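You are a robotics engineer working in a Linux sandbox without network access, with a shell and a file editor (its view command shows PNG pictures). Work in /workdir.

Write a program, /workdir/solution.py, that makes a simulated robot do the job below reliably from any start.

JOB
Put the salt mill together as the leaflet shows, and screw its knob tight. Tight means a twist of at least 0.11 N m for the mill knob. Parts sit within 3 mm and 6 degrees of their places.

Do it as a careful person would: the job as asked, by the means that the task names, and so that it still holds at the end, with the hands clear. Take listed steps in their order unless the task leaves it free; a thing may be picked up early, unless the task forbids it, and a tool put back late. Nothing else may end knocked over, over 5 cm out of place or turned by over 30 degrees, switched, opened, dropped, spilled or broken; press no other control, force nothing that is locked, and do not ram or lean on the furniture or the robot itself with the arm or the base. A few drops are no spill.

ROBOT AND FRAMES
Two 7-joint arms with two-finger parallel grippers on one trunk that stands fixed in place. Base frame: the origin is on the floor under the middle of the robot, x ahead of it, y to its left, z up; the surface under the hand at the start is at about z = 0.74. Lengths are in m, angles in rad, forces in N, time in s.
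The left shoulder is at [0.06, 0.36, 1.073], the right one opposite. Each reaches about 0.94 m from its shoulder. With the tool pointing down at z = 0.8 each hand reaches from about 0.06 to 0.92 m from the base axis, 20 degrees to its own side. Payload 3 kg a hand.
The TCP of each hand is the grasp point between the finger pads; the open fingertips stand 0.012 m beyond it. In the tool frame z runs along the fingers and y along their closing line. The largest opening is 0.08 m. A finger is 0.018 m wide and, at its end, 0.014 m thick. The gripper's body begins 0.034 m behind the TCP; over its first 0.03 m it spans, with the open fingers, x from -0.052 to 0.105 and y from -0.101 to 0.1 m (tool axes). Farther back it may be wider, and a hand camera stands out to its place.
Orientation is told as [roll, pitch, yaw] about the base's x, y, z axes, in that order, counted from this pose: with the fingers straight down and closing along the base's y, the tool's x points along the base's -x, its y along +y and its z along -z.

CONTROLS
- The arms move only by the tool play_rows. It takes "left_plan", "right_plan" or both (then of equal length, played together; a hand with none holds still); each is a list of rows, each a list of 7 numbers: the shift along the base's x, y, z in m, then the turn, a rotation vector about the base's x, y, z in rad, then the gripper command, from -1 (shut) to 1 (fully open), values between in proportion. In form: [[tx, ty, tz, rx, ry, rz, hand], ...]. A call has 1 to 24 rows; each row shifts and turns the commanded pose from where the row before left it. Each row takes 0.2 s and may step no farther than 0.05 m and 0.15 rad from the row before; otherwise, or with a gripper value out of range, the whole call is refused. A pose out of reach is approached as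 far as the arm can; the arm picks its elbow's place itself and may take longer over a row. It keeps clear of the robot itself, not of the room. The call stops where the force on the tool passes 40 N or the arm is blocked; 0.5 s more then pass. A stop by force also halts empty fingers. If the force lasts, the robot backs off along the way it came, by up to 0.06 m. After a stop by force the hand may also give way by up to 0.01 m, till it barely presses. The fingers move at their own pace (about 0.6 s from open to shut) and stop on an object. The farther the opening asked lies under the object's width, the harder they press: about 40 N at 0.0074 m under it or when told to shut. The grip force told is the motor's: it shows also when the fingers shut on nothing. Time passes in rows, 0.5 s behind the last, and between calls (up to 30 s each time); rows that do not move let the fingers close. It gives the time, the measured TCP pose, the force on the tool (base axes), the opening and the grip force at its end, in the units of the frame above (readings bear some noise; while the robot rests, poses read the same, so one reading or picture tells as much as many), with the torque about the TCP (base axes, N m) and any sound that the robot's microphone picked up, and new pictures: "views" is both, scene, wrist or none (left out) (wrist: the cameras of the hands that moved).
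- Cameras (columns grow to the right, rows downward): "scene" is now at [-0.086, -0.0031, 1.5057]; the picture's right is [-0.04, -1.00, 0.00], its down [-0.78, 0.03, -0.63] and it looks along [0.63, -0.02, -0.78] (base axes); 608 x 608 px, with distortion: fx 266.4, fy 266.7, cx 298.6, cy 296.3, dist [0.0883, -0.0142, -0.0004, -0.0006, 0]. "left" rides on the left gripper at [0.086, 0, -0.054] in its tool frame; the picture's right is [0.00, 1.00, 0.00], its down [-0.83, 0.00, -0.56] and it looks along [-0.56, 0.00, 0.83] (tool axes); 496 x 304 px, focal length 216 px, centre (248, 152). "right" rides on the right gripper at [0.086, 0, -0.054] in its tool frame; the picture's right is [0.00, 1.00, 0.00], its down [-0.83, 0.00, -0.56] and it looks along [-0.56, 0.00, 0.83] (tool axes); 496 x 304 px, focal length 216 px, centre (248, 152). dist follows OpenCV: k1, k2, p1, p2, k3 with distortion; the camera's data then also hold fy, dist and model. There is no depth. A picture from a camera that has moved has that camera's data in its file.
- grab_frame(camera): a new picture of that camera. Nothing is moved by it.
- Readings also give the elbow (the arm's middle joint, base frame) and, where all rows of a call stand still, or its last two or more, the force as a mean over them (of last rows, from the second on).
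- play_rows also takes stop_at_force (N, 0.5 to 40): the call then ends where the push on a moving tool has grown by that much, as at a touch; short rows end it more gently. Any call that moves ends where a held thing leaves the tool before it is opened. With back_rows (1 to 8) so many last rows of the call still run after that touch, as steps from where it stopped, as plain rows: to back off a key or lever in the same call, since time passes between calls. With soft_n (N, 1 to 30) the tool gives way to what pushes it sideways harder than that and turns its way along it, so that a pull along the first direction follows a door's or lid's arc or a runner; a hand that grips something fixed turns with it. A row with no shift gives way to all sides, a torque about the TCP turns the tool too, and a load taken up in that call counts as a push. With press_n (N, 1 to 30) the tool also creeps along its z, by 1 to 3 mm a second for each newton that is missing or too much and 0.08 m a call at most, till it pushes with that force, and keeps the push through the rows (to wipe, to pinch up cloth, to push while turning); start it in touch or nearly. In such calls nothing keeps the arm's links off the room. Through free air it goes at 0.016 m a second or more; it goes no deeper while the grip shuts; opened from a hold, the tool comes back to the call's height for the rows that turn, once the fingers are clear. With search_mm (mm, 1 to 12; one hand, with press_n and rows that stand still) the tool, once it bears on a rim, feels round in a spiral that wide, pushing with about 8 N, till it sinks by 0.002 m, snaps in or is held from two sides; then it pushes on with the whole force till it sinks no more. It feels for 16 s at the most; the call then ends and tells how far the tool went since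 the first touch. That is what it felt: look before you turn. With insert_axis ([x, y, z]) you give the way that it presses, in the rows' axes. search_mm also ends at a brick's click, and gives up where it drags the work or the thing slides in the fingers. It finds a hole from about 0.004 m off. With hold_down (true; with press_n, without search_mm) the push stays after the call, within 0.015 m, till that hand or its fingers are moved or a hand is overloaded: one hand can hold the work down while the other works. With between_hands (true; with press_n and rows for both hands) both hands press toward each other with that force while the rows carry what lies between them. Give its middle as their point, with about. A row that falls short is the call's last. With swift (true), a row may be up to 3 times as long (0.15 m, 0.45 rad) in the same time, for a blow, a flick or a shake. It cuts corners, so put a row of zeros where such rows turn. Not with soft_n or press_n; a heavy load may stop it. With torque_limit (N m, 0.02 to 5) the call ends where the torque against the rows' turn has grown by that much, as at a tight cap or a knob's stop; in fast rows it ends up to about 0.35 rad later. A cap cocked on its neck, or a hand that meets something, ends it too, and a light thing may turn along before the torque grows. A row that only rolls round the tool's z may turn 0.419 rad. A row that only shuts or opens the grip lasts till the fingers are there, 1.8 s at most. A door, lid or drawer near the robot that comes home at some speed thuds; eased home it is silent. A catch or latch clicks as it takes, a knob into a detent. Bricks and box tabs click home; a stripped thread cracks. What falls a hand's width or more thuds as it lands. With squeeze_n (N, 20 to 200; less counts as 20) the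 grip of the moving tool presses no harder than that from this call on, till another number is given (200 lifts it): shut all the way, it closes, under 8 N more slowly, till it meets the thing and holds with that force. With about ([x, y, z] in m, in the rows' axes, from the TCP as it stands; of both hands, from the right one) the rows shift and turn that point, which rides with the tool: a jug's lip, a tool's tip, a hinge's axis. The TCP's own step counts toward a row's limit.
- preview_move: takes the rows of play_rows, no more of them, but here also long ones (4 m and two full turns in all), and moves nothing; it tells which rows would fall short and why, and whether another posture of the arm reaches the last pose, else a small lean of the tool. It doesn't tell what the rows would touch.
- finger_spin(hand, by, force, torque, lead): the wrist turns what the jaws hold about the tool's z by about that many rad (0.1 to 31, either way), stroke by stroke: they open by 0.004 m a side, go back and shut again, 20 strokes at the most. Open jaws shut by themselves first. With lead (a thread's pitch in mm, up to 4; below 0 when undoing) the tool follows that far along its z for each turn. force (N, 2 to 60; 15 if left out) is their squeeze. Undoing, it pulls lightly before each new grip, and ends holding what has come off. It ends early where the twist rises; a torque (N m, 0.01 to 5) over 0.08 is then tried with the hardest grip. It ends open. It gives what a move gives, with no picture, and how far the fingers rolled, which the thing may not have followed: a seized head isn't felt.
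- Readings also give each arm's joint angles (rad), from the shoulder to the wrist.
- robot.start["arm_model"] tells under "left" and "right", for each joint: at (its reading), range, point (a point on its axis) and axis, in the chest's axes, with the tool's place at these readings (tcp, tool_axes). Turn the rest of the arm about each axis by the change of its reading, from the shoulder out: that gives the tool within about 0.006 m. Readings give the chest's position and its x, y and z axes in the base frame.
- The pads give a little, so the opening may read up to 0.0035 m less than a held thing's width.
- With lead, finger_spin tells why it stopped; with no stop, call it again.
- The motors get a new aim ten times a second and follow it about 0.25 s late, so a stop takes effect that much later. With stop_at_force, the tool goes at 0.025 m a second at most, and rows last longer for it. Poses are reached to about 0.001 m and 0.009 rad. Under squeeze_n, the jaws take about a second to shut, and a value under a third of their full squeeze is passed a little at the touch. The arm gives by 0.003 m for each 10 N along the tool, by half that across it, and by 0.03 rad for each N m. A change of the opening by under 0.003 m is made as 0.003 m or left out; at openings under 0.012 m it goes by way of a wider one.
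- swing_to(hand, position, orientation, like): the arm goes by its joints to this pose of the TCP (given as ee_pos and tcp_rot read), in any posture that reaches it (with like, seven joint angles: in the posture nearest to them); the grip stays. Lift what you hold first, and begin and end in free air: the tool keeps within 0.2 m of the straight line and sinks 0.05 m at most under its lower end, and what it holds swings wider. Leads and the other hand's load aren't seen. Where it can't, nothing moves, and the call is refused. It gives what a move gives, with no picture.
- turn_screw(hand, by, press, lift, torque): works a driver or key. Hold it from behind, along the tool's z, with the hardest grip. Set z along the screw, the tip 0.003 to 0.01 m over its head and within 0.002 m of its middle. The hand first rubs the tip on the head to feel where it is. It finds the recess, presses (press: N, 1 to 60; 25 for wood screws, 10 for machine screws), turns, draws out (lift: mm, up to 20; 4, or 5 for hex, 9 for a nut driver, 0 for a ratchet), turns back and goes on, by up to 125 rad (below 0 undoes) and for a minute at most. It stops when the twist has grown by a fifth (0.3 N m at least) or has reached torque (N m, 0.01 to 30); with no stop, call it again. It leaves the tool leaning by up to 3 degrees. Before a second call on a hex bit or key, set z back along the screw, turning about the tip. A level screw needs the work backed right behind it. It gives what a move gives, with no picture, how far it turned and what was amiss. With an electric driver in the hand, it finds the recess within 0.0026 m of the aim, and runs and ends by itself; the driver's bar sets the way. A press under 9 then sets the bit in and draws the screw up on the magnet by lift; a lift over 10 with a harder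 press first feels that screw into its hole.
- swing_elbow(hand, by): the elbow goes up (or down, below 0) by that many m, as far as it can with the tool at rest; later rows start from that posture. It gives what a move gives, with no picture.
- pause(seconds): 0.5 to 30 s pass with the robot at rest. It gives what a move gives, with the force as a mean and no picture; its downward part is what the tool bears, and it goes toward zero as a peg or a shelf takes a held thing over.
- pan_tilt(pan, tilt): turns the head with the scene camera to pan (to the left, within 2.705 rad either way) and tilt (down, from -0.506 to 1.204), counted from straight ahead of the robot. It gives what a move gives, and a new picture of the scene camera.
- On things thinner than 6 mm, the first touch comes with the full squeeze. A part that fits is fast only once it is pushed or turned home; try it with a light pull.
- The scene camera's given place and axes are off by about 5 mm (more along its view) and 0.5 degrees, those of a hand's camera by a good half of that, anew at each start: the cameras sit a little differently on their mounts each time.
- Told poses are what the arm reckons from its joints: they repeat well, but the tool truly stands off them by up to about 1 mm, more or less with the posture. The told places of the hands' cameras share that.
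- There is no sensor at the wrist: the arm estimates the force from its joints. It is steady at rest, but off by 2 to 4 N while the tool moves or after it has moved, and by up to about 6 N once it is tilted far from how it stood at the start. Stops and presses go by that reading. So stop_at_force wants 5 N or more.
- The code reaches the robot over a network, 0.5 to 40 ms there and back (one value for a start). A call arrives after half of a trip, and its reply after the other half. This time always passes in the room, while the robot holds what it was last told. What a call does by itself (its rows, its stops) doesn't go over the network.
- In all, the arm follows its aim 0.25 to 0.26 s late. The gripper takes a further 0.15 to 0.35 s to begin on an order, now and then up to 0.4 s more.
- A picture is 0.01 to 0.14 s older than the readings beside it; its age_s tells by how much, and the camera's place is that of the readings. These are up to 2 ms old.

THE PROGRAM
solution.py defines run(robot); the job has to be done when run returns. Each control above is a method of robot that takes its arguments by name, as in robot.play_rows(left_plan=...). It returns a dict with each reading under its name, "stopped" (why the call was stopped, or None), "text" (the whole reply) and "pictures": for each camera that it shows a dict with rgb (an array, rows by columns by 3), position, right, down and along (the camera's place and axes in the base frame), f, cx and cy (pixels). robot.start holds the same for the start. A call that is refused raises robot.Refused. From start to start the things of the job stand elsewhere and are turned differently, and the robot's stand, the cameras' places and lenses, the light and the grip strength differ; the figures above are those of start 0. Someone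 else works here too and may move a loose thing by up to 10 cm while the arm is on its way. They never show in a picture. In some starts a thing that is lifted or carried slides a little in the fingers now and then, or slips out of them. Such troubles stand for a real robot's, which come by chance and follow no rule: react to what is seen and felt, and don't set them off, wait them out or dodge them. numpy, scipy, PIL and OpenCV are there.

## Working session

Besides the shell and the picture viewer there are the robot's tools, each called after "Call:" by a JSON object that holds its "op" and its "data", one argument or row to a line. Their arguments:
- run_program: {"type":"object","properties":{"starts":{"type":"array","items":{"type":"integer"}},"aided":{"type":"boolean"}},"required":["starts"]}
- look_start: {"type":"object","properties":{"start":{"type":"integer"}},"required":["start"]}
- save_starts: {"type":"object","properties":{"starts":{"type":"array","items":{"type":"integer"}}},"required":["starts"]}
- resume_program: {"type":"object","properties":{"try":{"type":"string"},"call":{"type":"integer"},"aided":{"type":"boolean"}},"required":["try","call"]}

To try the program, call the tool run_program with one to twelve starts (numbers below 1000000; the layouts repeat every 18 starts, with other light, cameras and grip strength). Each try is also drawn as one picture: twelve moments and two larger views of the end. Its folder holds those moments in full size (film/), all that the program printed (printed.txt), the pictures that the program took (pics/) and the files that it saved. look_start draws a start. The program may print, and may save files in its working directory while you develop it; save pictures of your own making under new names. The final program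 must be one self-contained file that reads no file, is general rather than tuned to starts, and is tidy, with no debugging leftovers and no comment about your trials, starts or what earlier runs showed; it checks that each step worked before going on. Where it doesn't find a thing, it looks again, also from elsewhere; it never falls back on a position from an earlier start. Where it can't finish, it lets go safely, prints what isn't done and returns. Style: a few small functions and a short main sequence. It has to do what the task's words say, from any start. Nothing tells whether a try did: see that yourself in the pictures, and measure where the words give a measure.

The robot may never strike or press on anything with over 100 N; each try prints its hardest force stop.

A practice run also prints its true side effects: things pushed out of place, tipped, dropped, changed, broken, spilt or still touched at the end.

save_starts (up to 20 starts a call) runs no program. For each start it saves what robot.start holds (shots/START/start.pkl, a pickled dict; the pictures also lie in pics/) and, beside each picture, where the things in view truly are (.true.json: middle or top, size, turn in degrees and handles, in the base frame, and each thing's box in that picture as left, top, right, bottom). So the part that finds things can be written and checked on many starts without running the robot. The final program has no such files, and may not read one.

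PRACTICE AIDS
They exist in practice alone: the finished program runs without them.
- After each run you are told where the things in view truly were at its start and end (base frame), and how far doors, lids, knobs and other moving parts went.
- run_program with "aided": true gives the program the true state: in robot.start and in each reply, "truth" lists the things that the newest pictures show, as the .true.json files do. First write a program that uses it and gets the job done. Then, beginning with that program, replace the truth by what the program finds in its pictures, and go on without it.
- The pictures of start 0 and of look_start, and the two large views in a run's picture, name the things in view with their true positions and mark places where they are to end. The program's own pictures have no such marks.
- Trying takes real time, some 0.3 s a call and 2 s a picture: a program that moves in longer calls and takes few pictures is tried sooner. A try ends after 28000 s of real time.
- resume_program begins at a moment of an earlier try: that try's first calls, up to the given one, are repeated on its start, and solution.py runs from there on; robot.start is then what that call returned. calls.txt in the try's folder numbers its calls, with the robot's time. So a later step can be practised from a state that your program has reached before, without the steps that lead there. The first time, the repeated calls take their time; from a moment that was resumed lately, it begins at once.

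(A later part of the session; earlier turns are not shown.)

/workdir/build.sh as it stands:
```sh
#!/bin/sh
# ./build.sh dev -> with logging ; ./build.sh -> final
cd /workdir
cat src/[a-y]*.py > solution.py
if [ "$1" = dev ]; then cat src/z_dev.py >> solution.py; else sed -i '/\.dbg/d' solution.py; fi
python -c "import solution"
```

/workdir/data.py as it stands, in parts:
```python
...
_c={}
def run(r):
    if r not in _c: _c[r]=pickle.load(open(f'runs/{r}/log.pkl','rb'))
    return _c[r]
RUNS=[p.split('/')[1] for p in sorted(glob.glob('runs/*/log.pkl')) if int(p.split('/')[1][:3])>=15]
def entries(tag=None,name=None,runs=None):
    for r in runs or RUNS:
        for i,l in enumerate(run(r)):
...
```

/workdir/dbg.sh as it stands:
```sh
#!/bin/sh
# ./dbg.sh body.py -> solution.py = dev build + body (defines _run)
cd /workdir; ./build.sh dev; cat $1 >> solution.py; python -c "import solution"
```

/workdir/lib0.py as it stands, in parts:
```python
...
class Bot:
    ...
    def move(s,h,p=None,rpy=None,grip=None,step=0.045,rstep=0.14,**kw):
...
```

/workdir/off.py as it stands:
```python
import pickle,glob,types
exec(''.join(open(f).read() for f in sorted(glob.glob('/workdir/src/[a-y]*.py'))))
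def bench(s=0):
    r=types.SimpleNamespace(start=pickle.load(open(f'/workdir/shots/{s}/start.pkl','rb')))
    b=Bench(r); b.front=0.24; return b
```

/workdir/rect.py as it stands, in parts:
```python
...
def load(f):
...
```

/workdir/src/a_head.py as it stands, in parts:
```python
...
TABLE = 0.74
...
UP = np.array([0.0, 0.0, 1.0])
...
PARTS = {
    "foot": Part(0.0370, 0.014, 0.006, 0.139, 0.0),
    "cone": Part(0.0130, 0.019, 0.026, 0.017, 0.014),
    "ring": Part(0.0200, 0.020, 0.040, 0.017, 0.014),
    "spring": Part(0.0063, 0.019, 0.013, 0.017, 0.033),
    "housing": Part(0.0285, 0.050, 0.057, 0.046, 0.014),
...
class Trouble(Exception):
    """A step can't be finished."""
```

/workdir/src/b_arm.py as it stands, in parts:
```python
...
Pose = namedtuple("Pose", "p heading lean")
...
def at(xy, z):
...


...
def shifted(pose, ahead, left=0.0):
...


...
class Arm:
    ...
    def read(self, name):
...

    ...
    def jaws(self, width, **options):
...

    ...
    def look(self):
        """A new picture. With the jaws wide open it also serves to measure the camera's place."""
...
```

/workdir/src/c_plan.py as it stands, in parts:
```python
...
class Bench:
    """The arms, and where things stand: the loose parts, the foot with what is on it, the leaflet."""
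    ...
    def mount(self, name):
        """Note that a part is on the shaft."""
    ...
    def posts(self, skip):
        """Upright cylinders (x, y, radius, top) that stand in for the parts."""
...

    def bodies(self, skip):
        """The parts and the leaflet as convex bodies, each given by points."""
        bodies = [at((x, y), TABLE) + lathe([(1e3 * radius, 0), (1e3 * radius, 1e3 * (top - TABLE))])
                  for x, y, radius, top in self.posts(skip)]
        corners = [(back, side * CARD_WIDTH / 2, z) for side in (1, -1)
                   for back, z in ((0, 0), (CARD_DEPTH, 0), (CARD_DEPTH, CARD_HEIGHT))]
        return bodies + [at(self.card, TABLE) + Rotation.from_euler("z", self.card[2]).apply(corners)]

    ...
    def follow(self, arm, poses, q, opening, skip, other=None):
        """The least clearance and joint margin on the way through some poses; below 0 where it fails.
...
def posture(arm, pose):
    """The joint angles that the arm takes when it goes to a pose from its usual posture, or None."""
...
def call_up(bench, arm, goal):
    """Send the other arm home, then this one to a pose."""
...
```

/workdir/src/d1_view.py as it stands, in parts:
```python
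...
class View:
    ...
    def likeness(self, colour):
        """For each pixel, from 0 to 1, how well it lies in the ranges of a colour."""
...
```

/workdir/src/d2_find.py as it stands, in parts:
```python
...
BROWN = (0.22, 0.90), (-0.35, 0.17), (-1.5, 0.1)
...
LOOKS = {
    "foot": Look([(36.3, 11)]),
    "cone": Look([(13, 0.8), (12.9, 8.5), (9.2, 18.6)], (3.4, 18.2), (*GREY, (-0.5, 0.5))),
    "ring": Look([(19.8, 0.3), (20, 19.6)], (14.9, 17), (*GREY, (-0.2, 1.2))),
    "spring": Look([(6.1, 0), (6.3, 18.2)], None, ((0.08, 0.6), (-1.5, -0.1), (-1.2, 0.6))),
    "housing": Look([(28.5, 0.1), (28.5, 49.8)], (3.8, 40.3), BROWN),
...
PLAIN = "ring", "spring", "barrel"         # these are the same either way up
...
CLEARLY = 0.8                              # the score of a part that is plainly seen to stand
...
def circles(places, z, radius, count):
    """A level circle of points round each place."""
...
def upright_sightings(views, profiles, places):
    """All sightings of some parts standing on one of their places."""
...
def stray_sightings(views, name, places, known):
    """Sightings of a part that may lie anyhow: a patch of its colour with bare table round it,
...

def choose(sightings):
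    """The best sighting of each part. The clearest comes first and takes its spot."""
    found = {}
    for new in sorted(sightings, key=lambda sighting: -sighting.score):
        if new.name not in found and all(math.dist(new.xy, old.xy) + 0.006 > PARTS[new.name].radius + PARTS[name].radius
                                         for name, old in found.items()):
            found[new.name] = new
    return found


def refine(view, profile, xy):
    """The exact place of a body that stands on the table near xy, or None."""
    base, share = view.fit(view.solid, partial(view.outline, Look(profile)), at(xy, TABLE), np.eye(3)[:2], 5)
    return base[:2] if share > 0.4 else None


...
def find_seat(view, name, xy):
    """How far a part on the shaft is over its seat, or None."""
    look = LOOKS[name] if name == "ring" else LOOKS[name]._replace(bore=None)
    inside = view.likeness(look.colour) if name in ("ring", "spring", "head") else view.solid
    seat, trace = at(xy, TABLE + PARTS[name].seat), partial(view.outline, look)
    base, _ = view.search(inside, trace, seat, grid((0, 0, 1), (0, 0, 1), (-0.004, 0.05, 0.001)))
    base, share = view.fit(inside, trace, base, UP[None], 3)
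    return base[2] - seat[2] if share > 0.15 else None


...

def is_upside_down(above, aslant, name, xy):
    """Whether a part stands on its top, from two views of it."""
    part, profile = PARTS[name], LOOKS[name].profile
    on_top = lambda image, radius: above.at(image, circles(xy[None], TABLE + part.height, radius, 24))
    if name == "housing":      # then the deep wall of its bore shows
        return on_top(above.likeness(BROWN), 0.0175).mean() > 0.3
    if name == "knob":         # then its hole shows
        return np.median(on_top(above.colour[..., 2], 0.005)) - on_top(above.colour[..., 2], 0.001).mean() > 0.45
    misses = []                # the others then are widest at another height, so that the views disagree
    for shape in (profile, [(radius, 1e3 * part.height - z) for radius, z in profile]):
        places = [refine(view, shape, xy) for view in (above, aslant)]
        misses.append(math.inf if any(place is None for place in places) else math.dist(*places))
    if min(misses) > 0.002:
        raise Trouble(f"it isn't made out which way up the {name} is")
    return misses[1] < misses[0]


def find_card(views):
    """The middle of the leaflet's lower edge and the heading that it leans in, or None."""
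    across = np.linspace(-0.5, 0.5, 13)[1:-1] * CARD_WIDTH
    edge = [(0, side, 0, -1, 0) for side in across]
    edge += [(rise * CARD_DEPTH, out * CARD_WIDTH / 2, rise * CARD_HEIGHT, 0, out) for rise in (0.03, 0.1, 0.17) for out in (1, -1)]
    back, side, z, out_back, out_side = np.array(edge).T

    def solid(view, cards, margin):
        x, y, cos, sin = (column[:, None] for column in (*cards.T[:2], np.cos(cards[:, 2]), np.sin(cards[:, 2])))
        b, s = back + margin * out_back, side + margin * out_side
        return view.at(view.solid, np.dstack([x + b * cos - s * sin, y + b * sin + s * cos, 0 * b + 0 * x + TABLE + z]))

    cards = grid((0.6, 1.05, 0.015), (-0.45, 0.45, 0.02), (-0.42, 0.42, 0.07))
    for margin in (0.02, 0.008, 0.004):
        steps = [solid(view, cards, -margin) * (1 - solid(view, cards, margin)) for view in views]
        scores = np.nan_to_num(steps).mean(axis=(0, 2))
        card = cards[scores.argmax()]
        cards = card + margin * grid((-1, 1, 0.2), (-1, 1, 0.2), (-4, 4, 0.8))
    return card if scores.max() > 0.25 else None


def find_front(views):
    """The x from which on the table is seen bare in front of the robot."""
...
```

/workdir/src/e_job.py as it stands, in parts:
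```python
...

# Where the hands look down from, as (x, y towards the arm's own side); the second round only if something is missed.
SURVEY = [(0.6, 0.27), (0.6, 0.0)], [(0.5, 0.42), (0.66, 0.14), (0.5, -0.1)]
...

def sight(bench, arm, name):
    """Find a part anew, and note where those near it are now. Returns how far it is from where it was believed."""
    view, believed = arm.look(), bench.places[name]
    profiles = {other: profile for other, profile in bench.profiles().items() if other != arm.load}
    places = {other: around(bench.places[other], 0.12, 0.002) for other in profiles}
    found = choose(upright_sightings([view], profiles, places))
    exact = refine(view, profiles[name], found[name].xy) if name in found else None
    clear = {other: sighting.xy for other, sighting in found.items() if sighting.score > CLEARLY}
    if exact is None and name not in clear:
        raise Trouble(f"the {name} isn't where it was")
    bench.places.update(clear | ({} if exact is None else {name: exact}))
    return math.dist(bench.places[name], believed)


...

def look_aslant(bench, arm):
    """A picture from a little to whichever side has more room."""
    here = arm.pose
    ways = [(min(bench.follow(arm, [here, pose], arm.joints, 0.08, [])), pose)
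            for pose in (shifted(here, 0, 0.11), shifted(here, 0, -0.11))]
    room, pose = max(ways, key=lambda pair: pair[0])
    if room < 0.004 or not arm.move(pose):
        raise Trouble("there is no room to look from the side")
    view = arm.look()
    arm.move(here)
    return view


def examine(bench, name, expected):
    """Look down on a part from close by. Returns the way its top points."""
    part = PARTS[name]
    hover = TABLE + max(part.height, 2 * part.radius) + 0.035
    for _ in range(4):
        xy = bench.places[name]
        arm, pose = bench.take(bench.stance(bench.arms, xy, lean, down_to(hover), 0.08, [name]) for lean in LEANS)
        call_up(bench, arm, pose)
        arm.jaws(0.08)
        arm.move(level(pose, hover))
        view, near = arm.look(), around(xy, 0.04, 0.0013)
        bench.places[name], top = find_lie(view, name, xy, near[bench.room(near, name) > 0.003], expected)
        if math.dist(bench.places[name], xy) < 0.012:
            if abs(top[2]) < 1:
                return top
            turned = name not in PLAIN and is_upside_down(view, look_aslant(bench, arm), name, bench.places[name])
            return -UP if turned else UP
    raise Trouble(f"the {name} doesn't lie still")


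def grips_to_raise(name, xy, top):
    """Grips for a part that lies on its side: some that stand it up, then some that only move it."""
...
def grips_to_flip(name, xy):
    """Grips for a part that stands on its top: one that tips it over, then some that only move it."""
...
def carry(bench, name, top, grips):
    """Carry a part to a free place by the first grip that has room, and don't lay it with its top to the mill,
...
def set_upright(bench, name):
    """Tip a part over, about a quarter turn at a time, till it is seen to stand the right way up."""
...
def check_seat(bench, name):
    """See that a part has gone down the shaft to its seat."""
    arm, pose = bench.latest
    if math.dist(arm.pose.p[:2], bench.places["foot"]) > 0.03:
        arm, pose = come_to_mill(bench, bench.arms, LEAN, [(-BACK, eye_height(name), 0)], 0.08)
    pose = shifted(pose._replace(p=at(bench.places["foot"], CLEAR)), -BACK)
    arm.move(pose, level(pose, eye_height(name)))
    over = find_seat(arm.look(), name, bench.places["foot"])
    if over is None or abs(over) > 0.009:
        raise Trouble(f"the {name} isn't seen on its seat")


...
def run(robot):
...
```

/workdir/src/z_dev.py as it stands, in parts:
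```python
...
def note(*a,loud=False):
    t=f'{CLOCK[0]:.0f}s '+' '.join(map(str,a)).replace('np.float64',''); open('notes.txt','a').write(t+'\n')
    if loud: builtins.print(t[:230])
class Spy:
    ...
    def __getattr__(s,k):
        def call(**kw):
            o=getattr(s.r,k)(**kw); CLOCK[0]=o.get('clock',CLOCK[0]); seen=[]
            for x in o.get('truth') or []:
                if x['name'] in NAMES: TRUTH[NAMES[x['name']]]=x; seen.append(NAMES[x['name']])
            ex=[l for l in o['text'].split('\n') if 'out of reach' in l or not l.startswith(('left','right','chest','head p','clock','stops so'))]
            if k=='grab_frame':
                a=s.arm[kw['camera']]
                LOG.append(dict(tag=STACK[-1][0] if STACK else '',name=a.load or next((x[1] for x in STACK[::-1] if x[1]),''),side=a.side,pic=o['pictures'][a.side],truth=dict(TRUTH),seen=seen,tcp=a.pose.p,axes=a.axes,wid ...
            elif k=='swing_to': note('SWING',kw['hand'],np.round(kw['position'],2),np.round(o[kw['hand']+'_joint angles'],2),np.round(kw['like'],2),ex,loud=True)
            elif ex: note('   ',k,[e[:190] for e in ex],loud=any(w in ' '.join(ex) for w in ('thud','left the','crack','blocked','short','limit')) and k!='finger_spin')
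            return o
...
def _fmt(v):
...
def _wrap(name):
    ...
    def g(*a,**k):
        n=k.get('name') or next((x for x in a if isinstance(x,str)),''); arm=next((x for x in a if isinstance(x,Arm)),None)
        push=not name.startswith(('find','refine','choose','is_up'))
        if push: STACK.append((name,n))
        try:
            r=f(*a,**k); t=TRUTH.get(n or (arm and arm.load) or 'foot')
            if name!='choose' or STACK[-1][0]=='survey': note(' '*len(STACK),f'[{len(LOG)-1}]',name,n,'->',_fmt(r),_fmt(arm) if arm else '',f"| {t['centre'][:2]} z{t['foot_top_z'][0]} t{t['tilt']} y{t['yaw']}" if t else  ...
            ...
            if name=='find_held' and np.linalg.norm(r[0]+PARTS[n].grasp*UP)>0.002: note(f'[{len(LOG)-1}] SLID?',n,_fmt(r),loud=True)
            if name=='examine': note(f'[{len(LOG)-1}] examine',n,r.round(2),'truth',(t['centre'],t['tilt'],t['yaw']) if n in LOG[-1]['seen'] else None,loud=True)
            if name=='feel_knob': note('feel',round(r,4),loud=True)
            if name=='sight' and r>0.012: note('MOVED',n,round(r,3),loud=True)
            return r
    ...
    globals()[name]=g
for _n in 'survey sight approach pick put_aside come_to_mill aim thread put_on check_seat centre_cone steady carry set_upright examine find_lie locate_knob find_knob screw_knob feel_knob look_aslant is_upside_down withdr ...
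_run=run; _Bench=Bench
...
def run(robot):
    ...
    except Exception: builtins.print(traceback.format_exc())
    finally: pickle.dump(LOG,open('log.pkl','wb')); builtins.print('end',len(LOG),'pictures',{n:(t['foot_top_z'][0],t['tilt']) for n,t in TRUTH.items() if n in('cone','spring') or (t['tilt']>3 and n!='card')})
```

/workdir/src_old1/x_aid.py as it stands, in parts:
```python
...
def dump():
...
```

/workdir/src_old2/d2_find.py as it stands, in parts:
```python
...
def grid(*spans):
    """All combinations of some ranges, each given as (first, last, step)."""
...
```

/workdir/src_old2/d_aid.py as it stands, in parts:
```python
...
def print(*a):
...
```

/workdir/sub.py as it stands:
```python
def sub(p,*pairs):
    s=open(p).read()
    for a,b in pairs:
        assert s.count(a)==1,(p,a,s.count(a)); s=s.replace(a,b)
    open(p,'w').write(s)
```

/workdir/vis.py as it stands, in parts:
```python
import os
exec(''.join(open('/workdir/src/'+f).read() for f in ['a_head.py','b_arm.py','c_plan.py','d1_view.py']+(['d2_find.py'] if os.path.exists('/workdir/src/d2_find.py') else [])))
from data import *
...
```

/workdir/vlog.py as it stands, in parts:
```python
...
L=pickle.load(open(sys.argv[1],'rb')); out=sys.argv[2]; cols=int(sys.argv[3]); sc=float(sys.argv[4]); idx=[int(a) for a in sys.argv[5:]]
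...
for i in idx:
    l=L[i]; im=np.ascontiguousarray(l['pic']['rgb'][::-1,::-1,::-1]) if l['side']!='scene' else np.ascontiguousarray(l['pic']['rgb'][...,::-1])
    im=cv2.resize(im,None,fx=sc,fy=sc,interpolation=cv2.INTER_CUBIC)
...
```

```bash
cd /workdir && awk '$2>576 && $2<596' runs/037_start113/calls.txt; cat > body.py <<'EOF'
def _run(robot):
    b=Bench(robot); b.card=np.array([.8,-.12,.03]); b.built=['cone','ring','spring']
    b.places={k:np.array(v) for k,v in dict(foot=(.46,0),housing=(.4842,-.2136),barrel=(.728,-.083),plate=(.87,-.44),head=(.733,.119),knob=(.622,-.269)).items()}
    for arm in b.arms:
        here=arm.pose; print(_fmt(arm),arm.joints,[np.round(b.follow(arm,[here,shifted(here,0,s)],arm.joints,.08,[]),3) for s in(0,.11,-.11)])
EOF
./dbg.sh body.py
```

```text
386 577.2 s play_rows
387 582.9 s play_rows
388 584.4 s play_rows
389 589.9 s play_rows
390 590.7 s play_rows
391 592.0 s play_rows
392 593.0 s pause
393 593.0 s grab_frame
394 594.9 s play_rows
395 595.6 s play_rows
```

Call:
{"op": "resume_program", "data": {
  "try": "037_start113",
  "call": 393,
  "aided": true
}}

```text
start 113: the program ran to its end; ended at 593 s after 0 calls; force stops 0; side effects: none; picture: runs/038_start113/film.png
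truly, at the start (base frame, m): mill foot middle [0.697, -0.2, 0.821], turned -94.0 degrees; grinding cone middle [0.739, 0.313, 0.749], turned -64.0 degrees; grinding ring middle [0.47, -0.219, 0.75], turned -25.0 degrees; mill spring middle [0.57, -0.125, 0.749], turned -1.0 degrees; mill housing middle [0.719, -0.324, 0.765], turned -122.0 degrees; clear barrel middle [0.728, -0.083, 0.77], turned 121.0 degrees; barrel plate middle [0.87, -0.44, 0.747], turned -173.0 degrees; mill head middle [0.733, 0.119, 0.753], turned 3.0 degrees; mill knob middle [0.622, -0.269, 0.749], turned 15.0 degrees; salt mill leaflet middle [0.896, -0.12, 0.873], turned -88.0 degrees
truly, at the end (base frame, m): 
left ([ 0.4801 -0.21    0.8318] h217 l45) w0.0800 [ 0.848  0.916 -0.119  1.358  0.935  1.236  0.913] [array([0.031, 0.813]), array([-1., -1.]), array([-0.018,  0.813])]
right ([ 0.3317 -0.6202  1.1015] h140 l-0) w0.0729 [-0.679 -0.56  -0.075  2.536 -0.044  1.162 -0.021] [array([0.427, 0.5  ]), array([0.427, 0.5  ]), array([0.395, 0.499])]
end 0 pictures {}
```

```bash
cd /workdir && python - <<'EOF'
from sub import sub
s=open('src/d2_find.py').read()
a=s.index('def choose('); b=s.index('def refine(')
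s=s[:a]+'''def take_spots(sightings):
    """The first sighting of each part that isn't on a spot which another part has taken."""
    found = {}
    for new in sightings:
        if new.name not in found and all(math.dist(new.xy, old.xy) + 0.006 > PARTS[new.name].radius + PARTS[name].radius
                                         for name, old in found.items()):
            found[new.name] = new
    return found


def choose(sightings, believed):
    """The sighting of each part that fits best with those of the others, and with where they were believed."""
    def merit(found):
        return sum(score + 0.2 * (name in believed and math.dist(xy, believed[name]) < 0.01)
                   for name, xy, score in found.values())

    ranked = sorted(sightings, key=lambda seen: -seen.score)
    orders = [sorted(ranked, key=lambda seen: seen.name != first) for first in (None, *PARTS)]
    return max(map(take_spots, orders), key=merit)


'''+s[b:]
a=s.index('def is_upside_down('); b=s.index('def find_card(')
s=s[:a]+'''def shows_underside(view, name, xy):
    """Whether the housing shows the deep wall of its bore, or the knob its hole, when seen from above."""
    def on_top(image, radius):
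        return view.at(image, circles(xy[None], TABLE + PARTS[name].height, radius, 24))

    if name == "housing":
        return on_top(view.likeness(BROWN), 0.0175).mean() > 0.3
    return np.median(on_top(view.colour[..., 2], 0.005)) - on_top(view.colour[..., 2], 0.001).mean() > 0.45


def fits_upside_down(views, name, xy):
    """Whether two views agree better on the place of a tapered part if it is taken to stand on its top."""
    profile, misses = LOOKS[name].profile, []
    for shape in (profile, [(radius, 1e3 * PARTS[name].height - z) for radius, z in profile]):
        places = [refine(view, shape, xy) for view in views]
        misses.append(math.inf if any(place is None for place in places) else math.dist(*places))
    views[0].dbg = misses
    if min(misses) > 0.002:
        raise Trouble(f"it isn't made out which way up the {name} is")
    return misses[1] < misses[0]


'''+s[b:]
open('src/d2_find.py','w').write(s)
sub('src/d2_find.py',('if name in ("ring", "spring", "head") else view.solid','if name not in ("housing", "barrel") else view.solid'))
s=open('src/e_job.py').read()
a=s.index('# Where the hands look down'); b=s.index('def sight(')
s=s[:a]+'''# Where the hands look down from: x, y and heading towards the arm's own side. The second round takes in the borders.
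SURVEY = [(0.6, 0.27, 1), (0.6, 0.0, 1)], [(0.7, 0.14, -1), (0.7, 0.52, -1), (0.48, 0.52, -1)]
MIDDLE = -0.09                 # y of the table's middle


def find_parts(bench, views):
    """Note where the parts are in some views, and which of them have moved. Returns those that aren't found."""
    profiles, before = bench.profiles(), dict(bench.places)
    table = grid((bench.front + 0.02, 1.05, 0.0025), (MIDDLE - 0.7, MIDDLE + 0.7, 0.0025))
    sightings = upright_sightings(views, profiles, dict.fromkeys(profiles, table))
    bench.places = {name: xy for name, xy, score in choose(sightings, before).values()
                    if score > CLEARLY or name == "foot"}
    for name in profiles.keys() - {"foot", *bench.places}:
        sightings += stray_sightings(views, name, table[::3], bench.bodies())
    found = {name: xy for name, xy, _ in choose(sightings, before).values()}
    bench.places = before | found
    bench.unsure |= {name for name in before if math.dist(before[name], bench.places[name]) > 0.008}
    return [name for name in profiles if name not in found]


def survey(bench):
    """Find the table's edge, the leaflet, the mill and every loose part.
    A part that was let go over the shaft but isn't yet seen to sit is sought on the table too."""
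    views, released = [], [name for name in bench.built if name == bench.current]
    bench.unsure.add(bench.current)
    for spots in SURVEY:
        for arm, (x, y, side) in itertools.product(bench.arms, spots):
            heading = math.pi + side * arm.sign * math.pi / 2
            call_up(bench, arm, Pose(np.array([x, MIDDLE + y * arm.sign, 1.1]), heading, 0.6))
            arm.jaws(0.08)
            views.append(arm.look())
        bench.card, bench.front = find_card(views), find_front(views)
        bench.built = [name for name in bench.built if name not in released]
        missing = ["leaflet", *released] if bench.card is None else find_parts(bench, views)
        for name in set(released) & set(missing):
            bench.mount(name)
        if not missing:
            break
    if lost := [name for name in missing if name not in released]:
        raise Trouble(f"the {lost[0]} isn't seen on the table")


'''+s[b:]
a=s.index('def look_aslant('); b=s.index('def examine(')
s=s[:a]+'''def look_aslant(bench, arm):
    """A picture from a little farther off, on whichever side has the most room."""
    here = arm.pose
    poses = [shifted(here, 0, 0.11), shifted(here, 0, -0.11)] + [shifted(here, -0.12)] * (here.lean > 0.7)
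    room, pose = max(((min(bench.follow(arm, [here, pose], arm.joints, 0.08, [])), pose) for pose in poses),
                     key=lambda pair: pair[0])
    if room < 0.004 or not arm.move(pose):
        raise Trouble("there is no room to look from the side")
    view = arm.look()
    arm.move(here)
    return view


def is_upside_down(bench, arm, view, name):
    if name in ("housing", "knob"):
        return shows_underside(view, name, bench.places[name])
    return name not in PLAIN and fits_upside_down([view, look_aslant(bench, arm)], name, bench.places[name])


'''+s[b:]
open('src/e_job.py','w').write(s)
sub('src/e_job.py',
('''            turned = name not in PLAIN and is_upside_down(view, look_aslant(bench, arm), name, bench.places[name])
            return -UP if turned else UP
''','''            return -UP if is_upside_down(bench, arm, view, name) else UP
'''),
('found = choose(upright_sightings([view], profiles, places))','found = choose(upright_sightings([view], profiles, places), bench.places)'),
('abs(over) > 0.009','abs(over) > 0.008'))
sub('src/c_plan.py',('def bodies(self, skip):','def bodies(self):'),('''for x, y, radius, top in self.posts(skip)]''','''for x, y, radius, top in self.posts(())]'''))
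sub('src/z_dev.py',("('find','refine','choose','is_up')","('find','refine','choose','fits_up')"),("is_upside_down withdraw","is_upside_down fits_upside_down withdraw"),
("            if name=='feel_knob'","            if name=='fits_upside_down': note('misses',n,np.round(a[0][0].dbg,4),loud=True)\n            if name=='feel_knob'"),
("""np.round(o[kw['hand']+'_joint angles'],2),np.round(kw['like'],2),ex,loud=True)""","""ex,loud=bool(ex))"""),
("if name=='feel_knob': note('feel',round(r,4),loud=True)","if name=='feel_knob': note('feel',round(r,4),loud=min(abs(r),abs(r-.006))>.0015)"),
("pickle.dump(LOG,open('log.pkl','wb'))","pickle.dump([dict(l,pic=dict(l['pic'],rgb=cv2.imencode('.png',l['pic']['rgb'])[1])) for l in LOG],open('log.pkl','wb'))"))
sub('data.py',("    if r not in _c: _c[r]=pickle.load(open(f'runs/{r}/log.pkl','rb'))\n","""    if r not in _c:
        _c[r]=pickle.load(open(f'runs/{r}/log.pkl','rb'))
        for l in _c[r]:
            if l['pic']['rgb'].ndim<3: l['pic']['rgb']=cv2.imdecode(l['pic']['rgb'],1)
"""))
sub('vlog.py',("    l=L[i]; im=","    l=L[i]\n    if l['pic']['rgb'].ndim<3: l['pic']['rgb']=cv2.imdecode(l['pic']['rgb'],1)\n    im="))
EOF
./build.sh dev; cat t_all.py; cat > /tmp/t.py <<'EOF'
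exec(open('/workdir/off.py').read())
b=bench(5); b.card=np.array([.78,-.02,-.08])
for arm in b.arms:
  for x,y,side in sum(SURVEY,[]):
    p=Pose(np.array([x,MIDDLE+y*arm.sign,1.1]),math.pi+side*arm.sign*math.pi/2,.6); q=posture(arm,p); print(arm.side,p.p,np.round(b.follow(arm,[p],q,.08,[]),3))
EOF
python /tmp/t.py
```

```text
# regression of the close-up measures on the logged runs
from vis import *
import collections,sys
R=[r for r in RUNS if r[:3] in ('018','019','025','031')]
st=collections.defaultdict(list)
for l in entries(('sight','aim','check_seat'),runs=R):
    if 'mounts' not in l: continue
    n=l['name']; t=l['truth']; v=view(l)
    if l['tag']=='sight' and l['tcp'][2]<.9 and n in l['seen'] and t[n]['tilt']==0 and math.dist(t[n]['centre'][:2],l['tcp'][:2])<.02:
        e=refine(v,LOOKS[n].profile,np.array(t[n]['centre'][:2])+[.001,-.001]); st['refine',n].append(np.nan if e is None else 1e3*math.dist(e,t[n]['centre'][:2]))
    if l['tag']=='aim' and l['lean']>.5:
        e=find_tip(v,np.array(t['foot']['centre'][:2])+[.001,-.001]); st['tip',n].append(np.nan if e is None else 1e3*math.dist(e,t['foot']['centre'][:2]))
        o,sh=find_held(v,n,Pose(l['tcp'],l['heading'],l['lean'])); d=l['tcp']+o-base(l,n)
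        st['heldxy',n].append(1e3*math.hypot(*d[:2])); st['heldz',n].append(1e3*abs(d[2])); st['share',n].append(-sh)
    if l['tag']=='check_seat':
        e=find_seat(v,n,np.array(t['foot']['centre'][:2])); st['seat',n].append(np.nan if e is None else 1e3*abs(e))
    l.pop('v')
for k in ('refine','tip','heldxy','heldz','share','seat'):
    print(k,' '.join(f"{n[:4]} {np.nanmedian(a):.2f}/{np.nanmax(a):.2f}"+(f"({np.isnan(a).sum()}nan)" if np.isnan(a).any() else '') for (kk,n),a in st.items() if kk==k))
left [0.6  0.18 1.1 ] [0.302 0.676]
left [ 0.6  -0.09  1.1 ] [0.284 0.271]
left [0.7  0.05 1.1 ] [-1. -1.]
left [0.7  0.43 1.1 ] [0.297 1.   ]
left [0.48 0.43 1.1 ] [0.425 0.595]
right [ 0.6  -0.36  1.1 ] [0.306 0.923]
right [ 0.6  -0.09  1.1 ] [0.28  0.545]
right [ 0.7  -0.23  1.1 ] [0.194 0.97 ]
right [ 0.7  -0.61  1.1 ] [0.338 1.   ]
right [ 0.48 -0.61  1.1 ] [0.407 0.628]
```

```bash
cd /workdir && python - <<'EOF'
from sub import sub
sub('src/e_job.py',('(0.7, 0.14, -1)','(0.66, 0.14, 1)'))
EOF
cat > t_first.py <<'EOF'
from vis import *
exec(open('/workdir/off.py').read())
from data import run
import time,collections
from multiprocessing import Pool
B=bench(0)
def one(r):
    L=run(r)
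    if len(L)<4 or L[3]['tag']!='survey' or 'mounts' not in L[0] or not L[3]['truth']: return '',[]
    V=[view(l) for l in L[:4]]; T=L[3]['truth']; B.places={}; B.card,B.front=find_card(V),find_front(V); t0=time.time()
    miss=find_parts(B,V); err={n:1e3*math.dist(xy,T[n]['centre'][:2]) for n,xy in B.places.items() if n in T}
    seats=[(l['name'],find_seat(view(l),l['name'],np.array(l['truth']['foot']['centre'][:2]))) for l in L if l['tag']=='check_seat' and l['name']=='plate']
    return f"{r[:3]}_{r.split('start')[1]} {miss or ''} {max(err.values()):.0f} {time.time()-t0:.0f}s;",seats
res=Pool(2).map(one,RUNS); print(*[r[0] for r in res if r[0]]); print([None if s is None else round(1e3*s,1) for r in res for n,s in r[1]])
EOF
timeout 570 python t_first.py | sed 's/np.float64//g'
```

```text
018_0  6 7s; 019_10  5 8s; 019_13  4 7s; 019_2  4 6s; 019_3  2 6s; 019_8  4 5s; 019_9  4 7s; 025_13  4 5s; 025_14  5 5s; 025_15  6 5s; 025_16  3 5s; 025_17  4 7s; 025_8  4 6s; 029_15  6 6s; 030_15  6 6s; 031_14  5 7s; 031_17  5 8s; 033_3  2 8s; 033_9  4 8s; 034_2  4 7s; 034_9  4 8s; 035_111  5 7s; 037_114  3 7s;
[(1.7), (-2.5), (-2.4), (1.8), (0.9), (2.9), (-1.8), (-1.6), (-1.7), (-0.0), (1.1), (3.2), (-3.4), (1.0), (0.9)]
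```

```bash
cd /workdir; cat > body_tip.py <<'EOF'
_fetch=fetch; TODO=['cone','plate','head','knob']
def fetch(bench,name):
    if name in TODO:
        TODO.remove(name); top=examine(bench,name,UP)
        top=carry(bench,name,top,grips_to_flip(name,bench.places[name]))
        if name=='cone':
            top=examine(bench,name,top)
            if abs(top[2])<1: carry(bench,name,-top,grips_to_raise(name,bench.places[name],-top))
        note('--- tipped',name,loud=True)
        set_upright(bench,name)
    return _fetch(bench,name)
EOF
./dbg.sh body_tip.py
```

```text
(no output)
```

Call:
{"op": "run_program", "data": {
  "starts": [116,117,118],
  "aided": true
}}

```text
start 116: the program ran to its end; ended at 1152 s after 790 calls; force stops 0; side effects: mill knob is still touched; picture: runs/039_start116/film.png
truly, at the start (base frame, m): mill foot middle [0.551, -0.178, 0.821], turned -143.0 degrees; grinding cone middle [0.662, -0.039, 0.749], turned -16.0 degrees; grinding ring middle [0.691, -0.103, 0.75], turned -37.0 degrees; mill spring middle [0.668, 0.188, 0.749], turned 59.0 degrees; mill housing middle [0.702, -0.421, 0.765], turned -5.0 degrees; clear barrel middle [0.59, 0.071, 0.77], turned 167.0 degrees; barrel plate middle [0.709, -0.222, 0.747], turned 106.0 degrees; mill head middle [0.523, -0.042, 0.753], turned 50.0 degrees; mill knob middle [0.573, -0.327, 0.749], turned -16.0 degrees; salt mill leaflet middle [0.909, -0.126, 0.873], turned -96.0 degrees
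truly, at the end (base frame, m): mill foot middle [0.399, 0.057, 0.821], turned -131.0 degrees; mill housing middle [0.399, 0.057, 0.779], turned 6.0 degrees; clear barrel middle [0.399, 0.057, 0.827], turned 164.0 degrees; barrel plate middle [0.399, 0.056, 0.858], turned -170.0 degrees; mill head middle [0.399, 0.056, 0.879], turned -5.0 degrees; mill knob middle [0.335, 0.623, 1.095], turned 113.0 degrees
e
729s misses plate [0.0005 0.0056]
729s [56] examine plate [0. 0. 1.] truth ([0.581, 0.207, 0.747], 0, -173.0)
786s misses head [0.0004 0.0029]
786s [64] examine head [0. 0. 1.] truth ([0.523, -0.042, 0.753], 0, 50.0)
828s --- tipped head
846s misses head [0.0048 0.0009]
846s [67] examine head [-0. -0. -1.] truth ([0.579, 0.223, 0.753], 180, 23.0)
895s [69] examine head [-0.87  0.5   0.  ] truth ([0.546, 0.214, 0.767], 90, 59.0)
943s misses head [0.0004 0.0029]
943s [71] examine head [0. 0. 1.] truth ([0.541, -0.181, 0.753], 0, -3.0)
993s [78] examine knob [0. 0. 1.] truth ([0.573, -0.327, 0.749], 0, -16.0)
1029s --- tipped knob
1034s [79] examine knob [0.87 0.5  0.  ] truth ([0.535, -0.186, 0.752], 90, -55.0)
1080s [80] examine knob [0. 0. 1.] truth ([0.56, 0.211, 0.749], 0, 6.0)
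1109s [85] SLID? knob ([-0.0003 -0.0001 -0.0136], 0.5996)
1117s [86] SLID? knob ([-0.0001  0.0006 -0.013 ], 0.5733)
1120s [87] SLID? knob ([-0.0003  0.0004 -0.0138], 0.5983)
1128s [88] SLID? knob ([-0.0002  0.0005 -0.0131], 0.5545)
1130s [89] SLID? knob ([-0.0003  0.0002 -0.0134], 0.5446)
1138s [90] SLID? knob ([-0.      0.0005 -0.013 ], 0.5951)
1140s [91] SLID? knob ([-0.0004  0.0005 -0.0133], 0.6151)
1146s [91] TROUBLE in [('put_on', 'knob'), ('thread', '')] Trouble("the knob doesn't go on the shaft")
1152s [91] TROUBLE in [('withdraw', '')] Refused('it found no way there; nothing moved')
1152s [91] TROUBLE in [('withdraw', '')] Refused('it found no way there; nothing moved')
1152s [91] TROUBLE in [('withdraw', '')] Refused('it found no way there; nothing moved')
1152s [91] TROUBLE in [('withdraw', '')] Refused('it found no way there; nothing moved')
1152s [91] TROUBLE in [('withdraw', '')] Refused('it found no way there; nothing moved')
Stopped, as it found no way there; nothing moved. Not done: fit the knob.
1152s [91] TROUBLE in [('withdraw', '')] Refused('it found no way there; nothing moved')
1152s [91] TROUBLE in [('withdraw', '')] Refused('it found no way there; nothing moved')
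1152s [91] TROUBLE in [('withdraw', '')] Refused('it found no way there; nothing moved')
1152s [91] TROUBLE in [('withdraw', '')] Refused('it found no way there; nothing moved')
1152s [91] TROUBLE in [('withdraw', '')] Refused('it found no way there; nothing moved')
1152s [91] TROUBLE in [('withdraw', '')] Refused('it found no way there; nothing moved')
The hands aren't clear, as it found no way there; nothing moved.
end 92 pictures {'cone': (0.754, 0), 'spring': (0.773, 0), 'knob': (1.077, 45)}

start 117: the program ran to its end; ended at 1666 s after 1022 calls; force stops 0; side effects: none; picture: runs/039_start117/film.png
truly, at the start (base frame, m): mill foot middle [0.418, 0.052, 0.821], turned 39.0 degrees; grinding cone middle [0.67, 0.201, 0.749], turned -147.0 degrees; grinding ring middle [0.536, 0.023, 0.75], turned 23.0 degrees; mill spring middle [0.62, -0.138, 0.749], turned -168.0 degrees; mill housing middle [0.656, -0.425, 0.765], turned -132.0 degrees; clear barrel middle [0.563, -0.071, 0.77], turned 90.0 degrees; barrel plate middle [0.712, -0.312, 0.747], turned 131.0 degrees; mill head middle [0.657, -0.057, 0.753], turned 119.0 degrees; mill knob middle [0.536, -0.316, 0.749], turned 10.0 degrees; salt mill leaflet middle [0.899, -0.061, 0.873], turned -86.0 degrees
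truly, at the end (base frame, m): 
ot at")
575s [48] examine housing [0. 0. 1.] truth ([0.656, -0.425, 0.765], 0, -132.0)
673s misses plate [0.0003 0.0048]
673s [62] examine plate [0. 0. 1.] truth ([0.712, -0.312, 0.747], 0, 131.0)
709s --- tipped plate
728s misses plate [0.0037 0.0006]
728s [65] examine plate [-0. -0. -1.] truth ([0.563, -0.198, 0.747], 180, 106.0)
798s misses plate [0.0016 0.0083]
798s [68] examine plate [0. 0. 1.] truth ([0.529, -0.184, 0.747], 0, 10.0)
850s misses head [0.0006 0.0032]
850s [76] examine head [0. 0. 1.] truth ([0.657, -0.057, 0.753], 0, 119.0)
893s --- tipped head
911s misses head [0.004  0.0006]
911s [79] examine head [-0. -0. -1.] truth ([0.556, 0.173, 0.753], 180, 9.0)
983s misses head [0.0041 0.0011]
983s [82] examine head [-0. -0. -1.] truth ([0.502, -0.19, 0.753], 180, -63.0)
1024s [83] TROUBLE in [('put_on', 'head'), ('set_upright', 'head'), ('examine', 'head')] Trouble("the head isn't where it was")
1074s misses head [0.0043 0.0008]
1074s [89] examine head [-0. -0. -1.] truth None
1144s misses head [0.0043 0.0012]
1144s [92] examine head [-0. -0. -1.] truth ([0.517, -0.189, 0.753], 180, -57.0)
1195s [93] TROUBLE in [('put_on', 'head'), ('set_upright', 'head'), ('examine', 'head')] Trouble("the head isn't where it was")
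1250s misses head [0.0046 0.0011]
1250s [99] examine head [-0. -0. -1.] truth ([0.605, 0.188, 0.753], 180, -121.0)
1322s misses head [0.0045 0.0013]
1322s [102] examine head [-0. -0. -1.] truth ([0.577, 0.211, 0.753], 180, -149.0)
1374s [103] TROUBLE in [('put_on', 'head'), ('set_upright', 'head'), ('examine', 'head')] Trouble("the head isn't where it was")
1426s misses head [0.0043 0.0009]
1426s [109] examine head [-0. -0. -1.] truth ([0.625, 0.169, 0.753], 180, 109.0)
1464s [110] TROUBLE in [('put_on', 'head'), ('set_upright', 'head'), ('examine', 'head')] Trouble("the head isn't where it was")
1518s misses head [0.0046 0.0013]
1518s [116] examine head [-0. -0. -1.] truth ([0.606, 0.171, 0.753], 180, 18.0)
1560s [117] TROUBLE in [('put_on', 'head'), ('set_upright', 'head'), ('examine', 'head')] Trouble("the head isn't where it was")
1613s misses head [0.0045 0.0009]
1613s [123] examine head [-0. -0. -1.] truth ([0.602, 0.167, 0.753], 180, -24.0)
1658s [124] TROUBLE in [('put_on', 'head'), ('set_upright', 'head'), ('examine', 'head')] Trouble("the head isn't where it was")
Stopped, as the head isn't where it was. Not done: fit the head; fit the knob.
end 125 pictures {'cone': (0.754, 0), 'spring': (0.773, 0), 'head': (0.736, 169)}

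start 118: the program ran to its end; ended at 1207 s after 778 calls; force stops 0; side effects: none; picture: runs/039_start118/film.png
truly, at the start (base frame, m): mill foot middle [0.615, 0.029, 0.821], turned 0.0 degrees; grinding cone middle [0.535, -0.024, 0.749], turned 56.0 degrees; grinding ring middle [0.629, -0.126, 0.75], turned -52.0 degrees; mill spring middle [0.627, 0.192, 0.749], turned -73.0 degrees; mill housing middle [0.735, -0.185, 0.765], turned -4.0 degrees; clear barrel middle [0.734, 0.026, 0.77], turned 68.0 degrees; barrel plate middle [0.621, -0.373, 0.747], turned 104.0 degrees; mill head middle [0.756, 0.251, 0.753], turned 105.0 degrees; mill knob middle [0.574, -0.279, 0.749], turned -118.0 degrees; salt mill leaflet middle [0.919, -0.061, 0.873], turned -88.0 degrees
truly, at the end (base frame, m): mill foot middle [0.4, 0.028, 0.821], turned 1.0 degrees; mill housing middle [0.4, 0.028, 0.779], turned 29.0 degrees; clear barrel middle [0.401, 0.027, 0.827], turned 17.0 degrees; barrel plate middle [0.4, 0.027, 0.858], turned 71.0 degrees; mill head middle [0.4, 0.027, 0.879], turned 69.0 degrees; mill knob middle [0.947, -0.445, 0.752], turned -30.0 degrees
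isses plate [0.0007 0.0069]
591s [46] examine plate [0. 0. 1.] truth ([0.621, -0.373, 0.747], 0, 104.0)
625s --- tipped plate
643s misses plate [0.0044 0.0004]
643s [49] examine plate [-0. -0. -1.] truth None
692s misses plate [0.0006 0.0051]
692s [52] examine plate [0. 0. 1.] truth ([0.54, -0.134, 0.747], 0, 112.0)
719s [56] SLID? plate ([-0.0021 -0.0001 -0.0223], 0.6625)
721s [57] SLID? plate ([-0.0023 -0.0003 -0.0224], 0.5896)
752s misses head [0.0012 0.0035]
752s [60] examine head [0. 0. 1.] truth ([0.756, 0.251, 0.753], 0, 105.0)
774s     play_rows ['stopped in row 5 (left hand): the held thing left the tool; the commanded pose is now the measured one']
774s [60] TROUBLE in [('put_on', 'head'), ('carry', 'head')] Trouble("the head isn't in the jaws")
825s misses head [0.0007 0.0022]
825s [66] examine head [0. 0. 1.] truth ([0.76, 0.251, 0.753], 0, 109.0)
879s [73] examine knob [0. 0. 1.] truth ([0.574, -0.279, 0.749], 0, -118.0)
916s --- tipped knob
929s [75] examine knob [-0. -0. -1.] truth ([0.568, -0.155, 0.749], 180, 96.0)
950s     play_rows ['stopped in row 4 (right hand): the held thing left the tool; the commanded pose is now the measured one']
950s [75] TROUBLE in [('put_on', 'knob'), ('set_upright', 'knob'), ('carry', 'knob')] Trouble("the knob isn't in the jaws")
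999s [80] examine knob [0. 0. 1.] truth ([0.542, -0.128, 0.749], 0, -23.0)
1020s     play_rows ['stopped in row 5 (left hand): the held thing left the tool; the commanded pose is now the measured one']
1020s [82] TROUBLE in [('put_on', 'knob'), ('pick', 'knob')] Trouble("the knob isn't in the jaws")
1061s [87] examine knob [0.97 0.26 0.  ] truth ([0.587, -0.134, 0.749], 180, 146.0)
1090s     play_rows ['heard: thud', 'stopped in row 15 (right hand): the held thing left the tool; the commanded pose is now the measured one']
1090s [87] TROUBLE in [('put_on', 'knob'), ('set_upright', 'knob'), ('carry', 'knob'), ('put_aside', '')] Trouble('the right hand is stopped on its way')
1129s [91] TROUBLE in [('put_on', 'knob'), ('set_upright', 'knob'), ('examine', 'knob')] Trouble('no hand has room to work')
1164s [95] TROUBLE in [('put_on', 'knob'), ('set_upright', 'knob'), ('examine', 'knob')] Trouble('no hand has room to work')
1198s [99] TROUBLE in [('put_on', 'knob'), ('set_upright', 'knob'), ('examine', 'knob')] Trouble('no hand has room to work')
Stopped, as no hand has room to work. Not done: fit the knob.
end 100 pictures {'cone': (0.754, 0), 'spring': (0.773, 0), 'knob': (0.735, 90)}
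```

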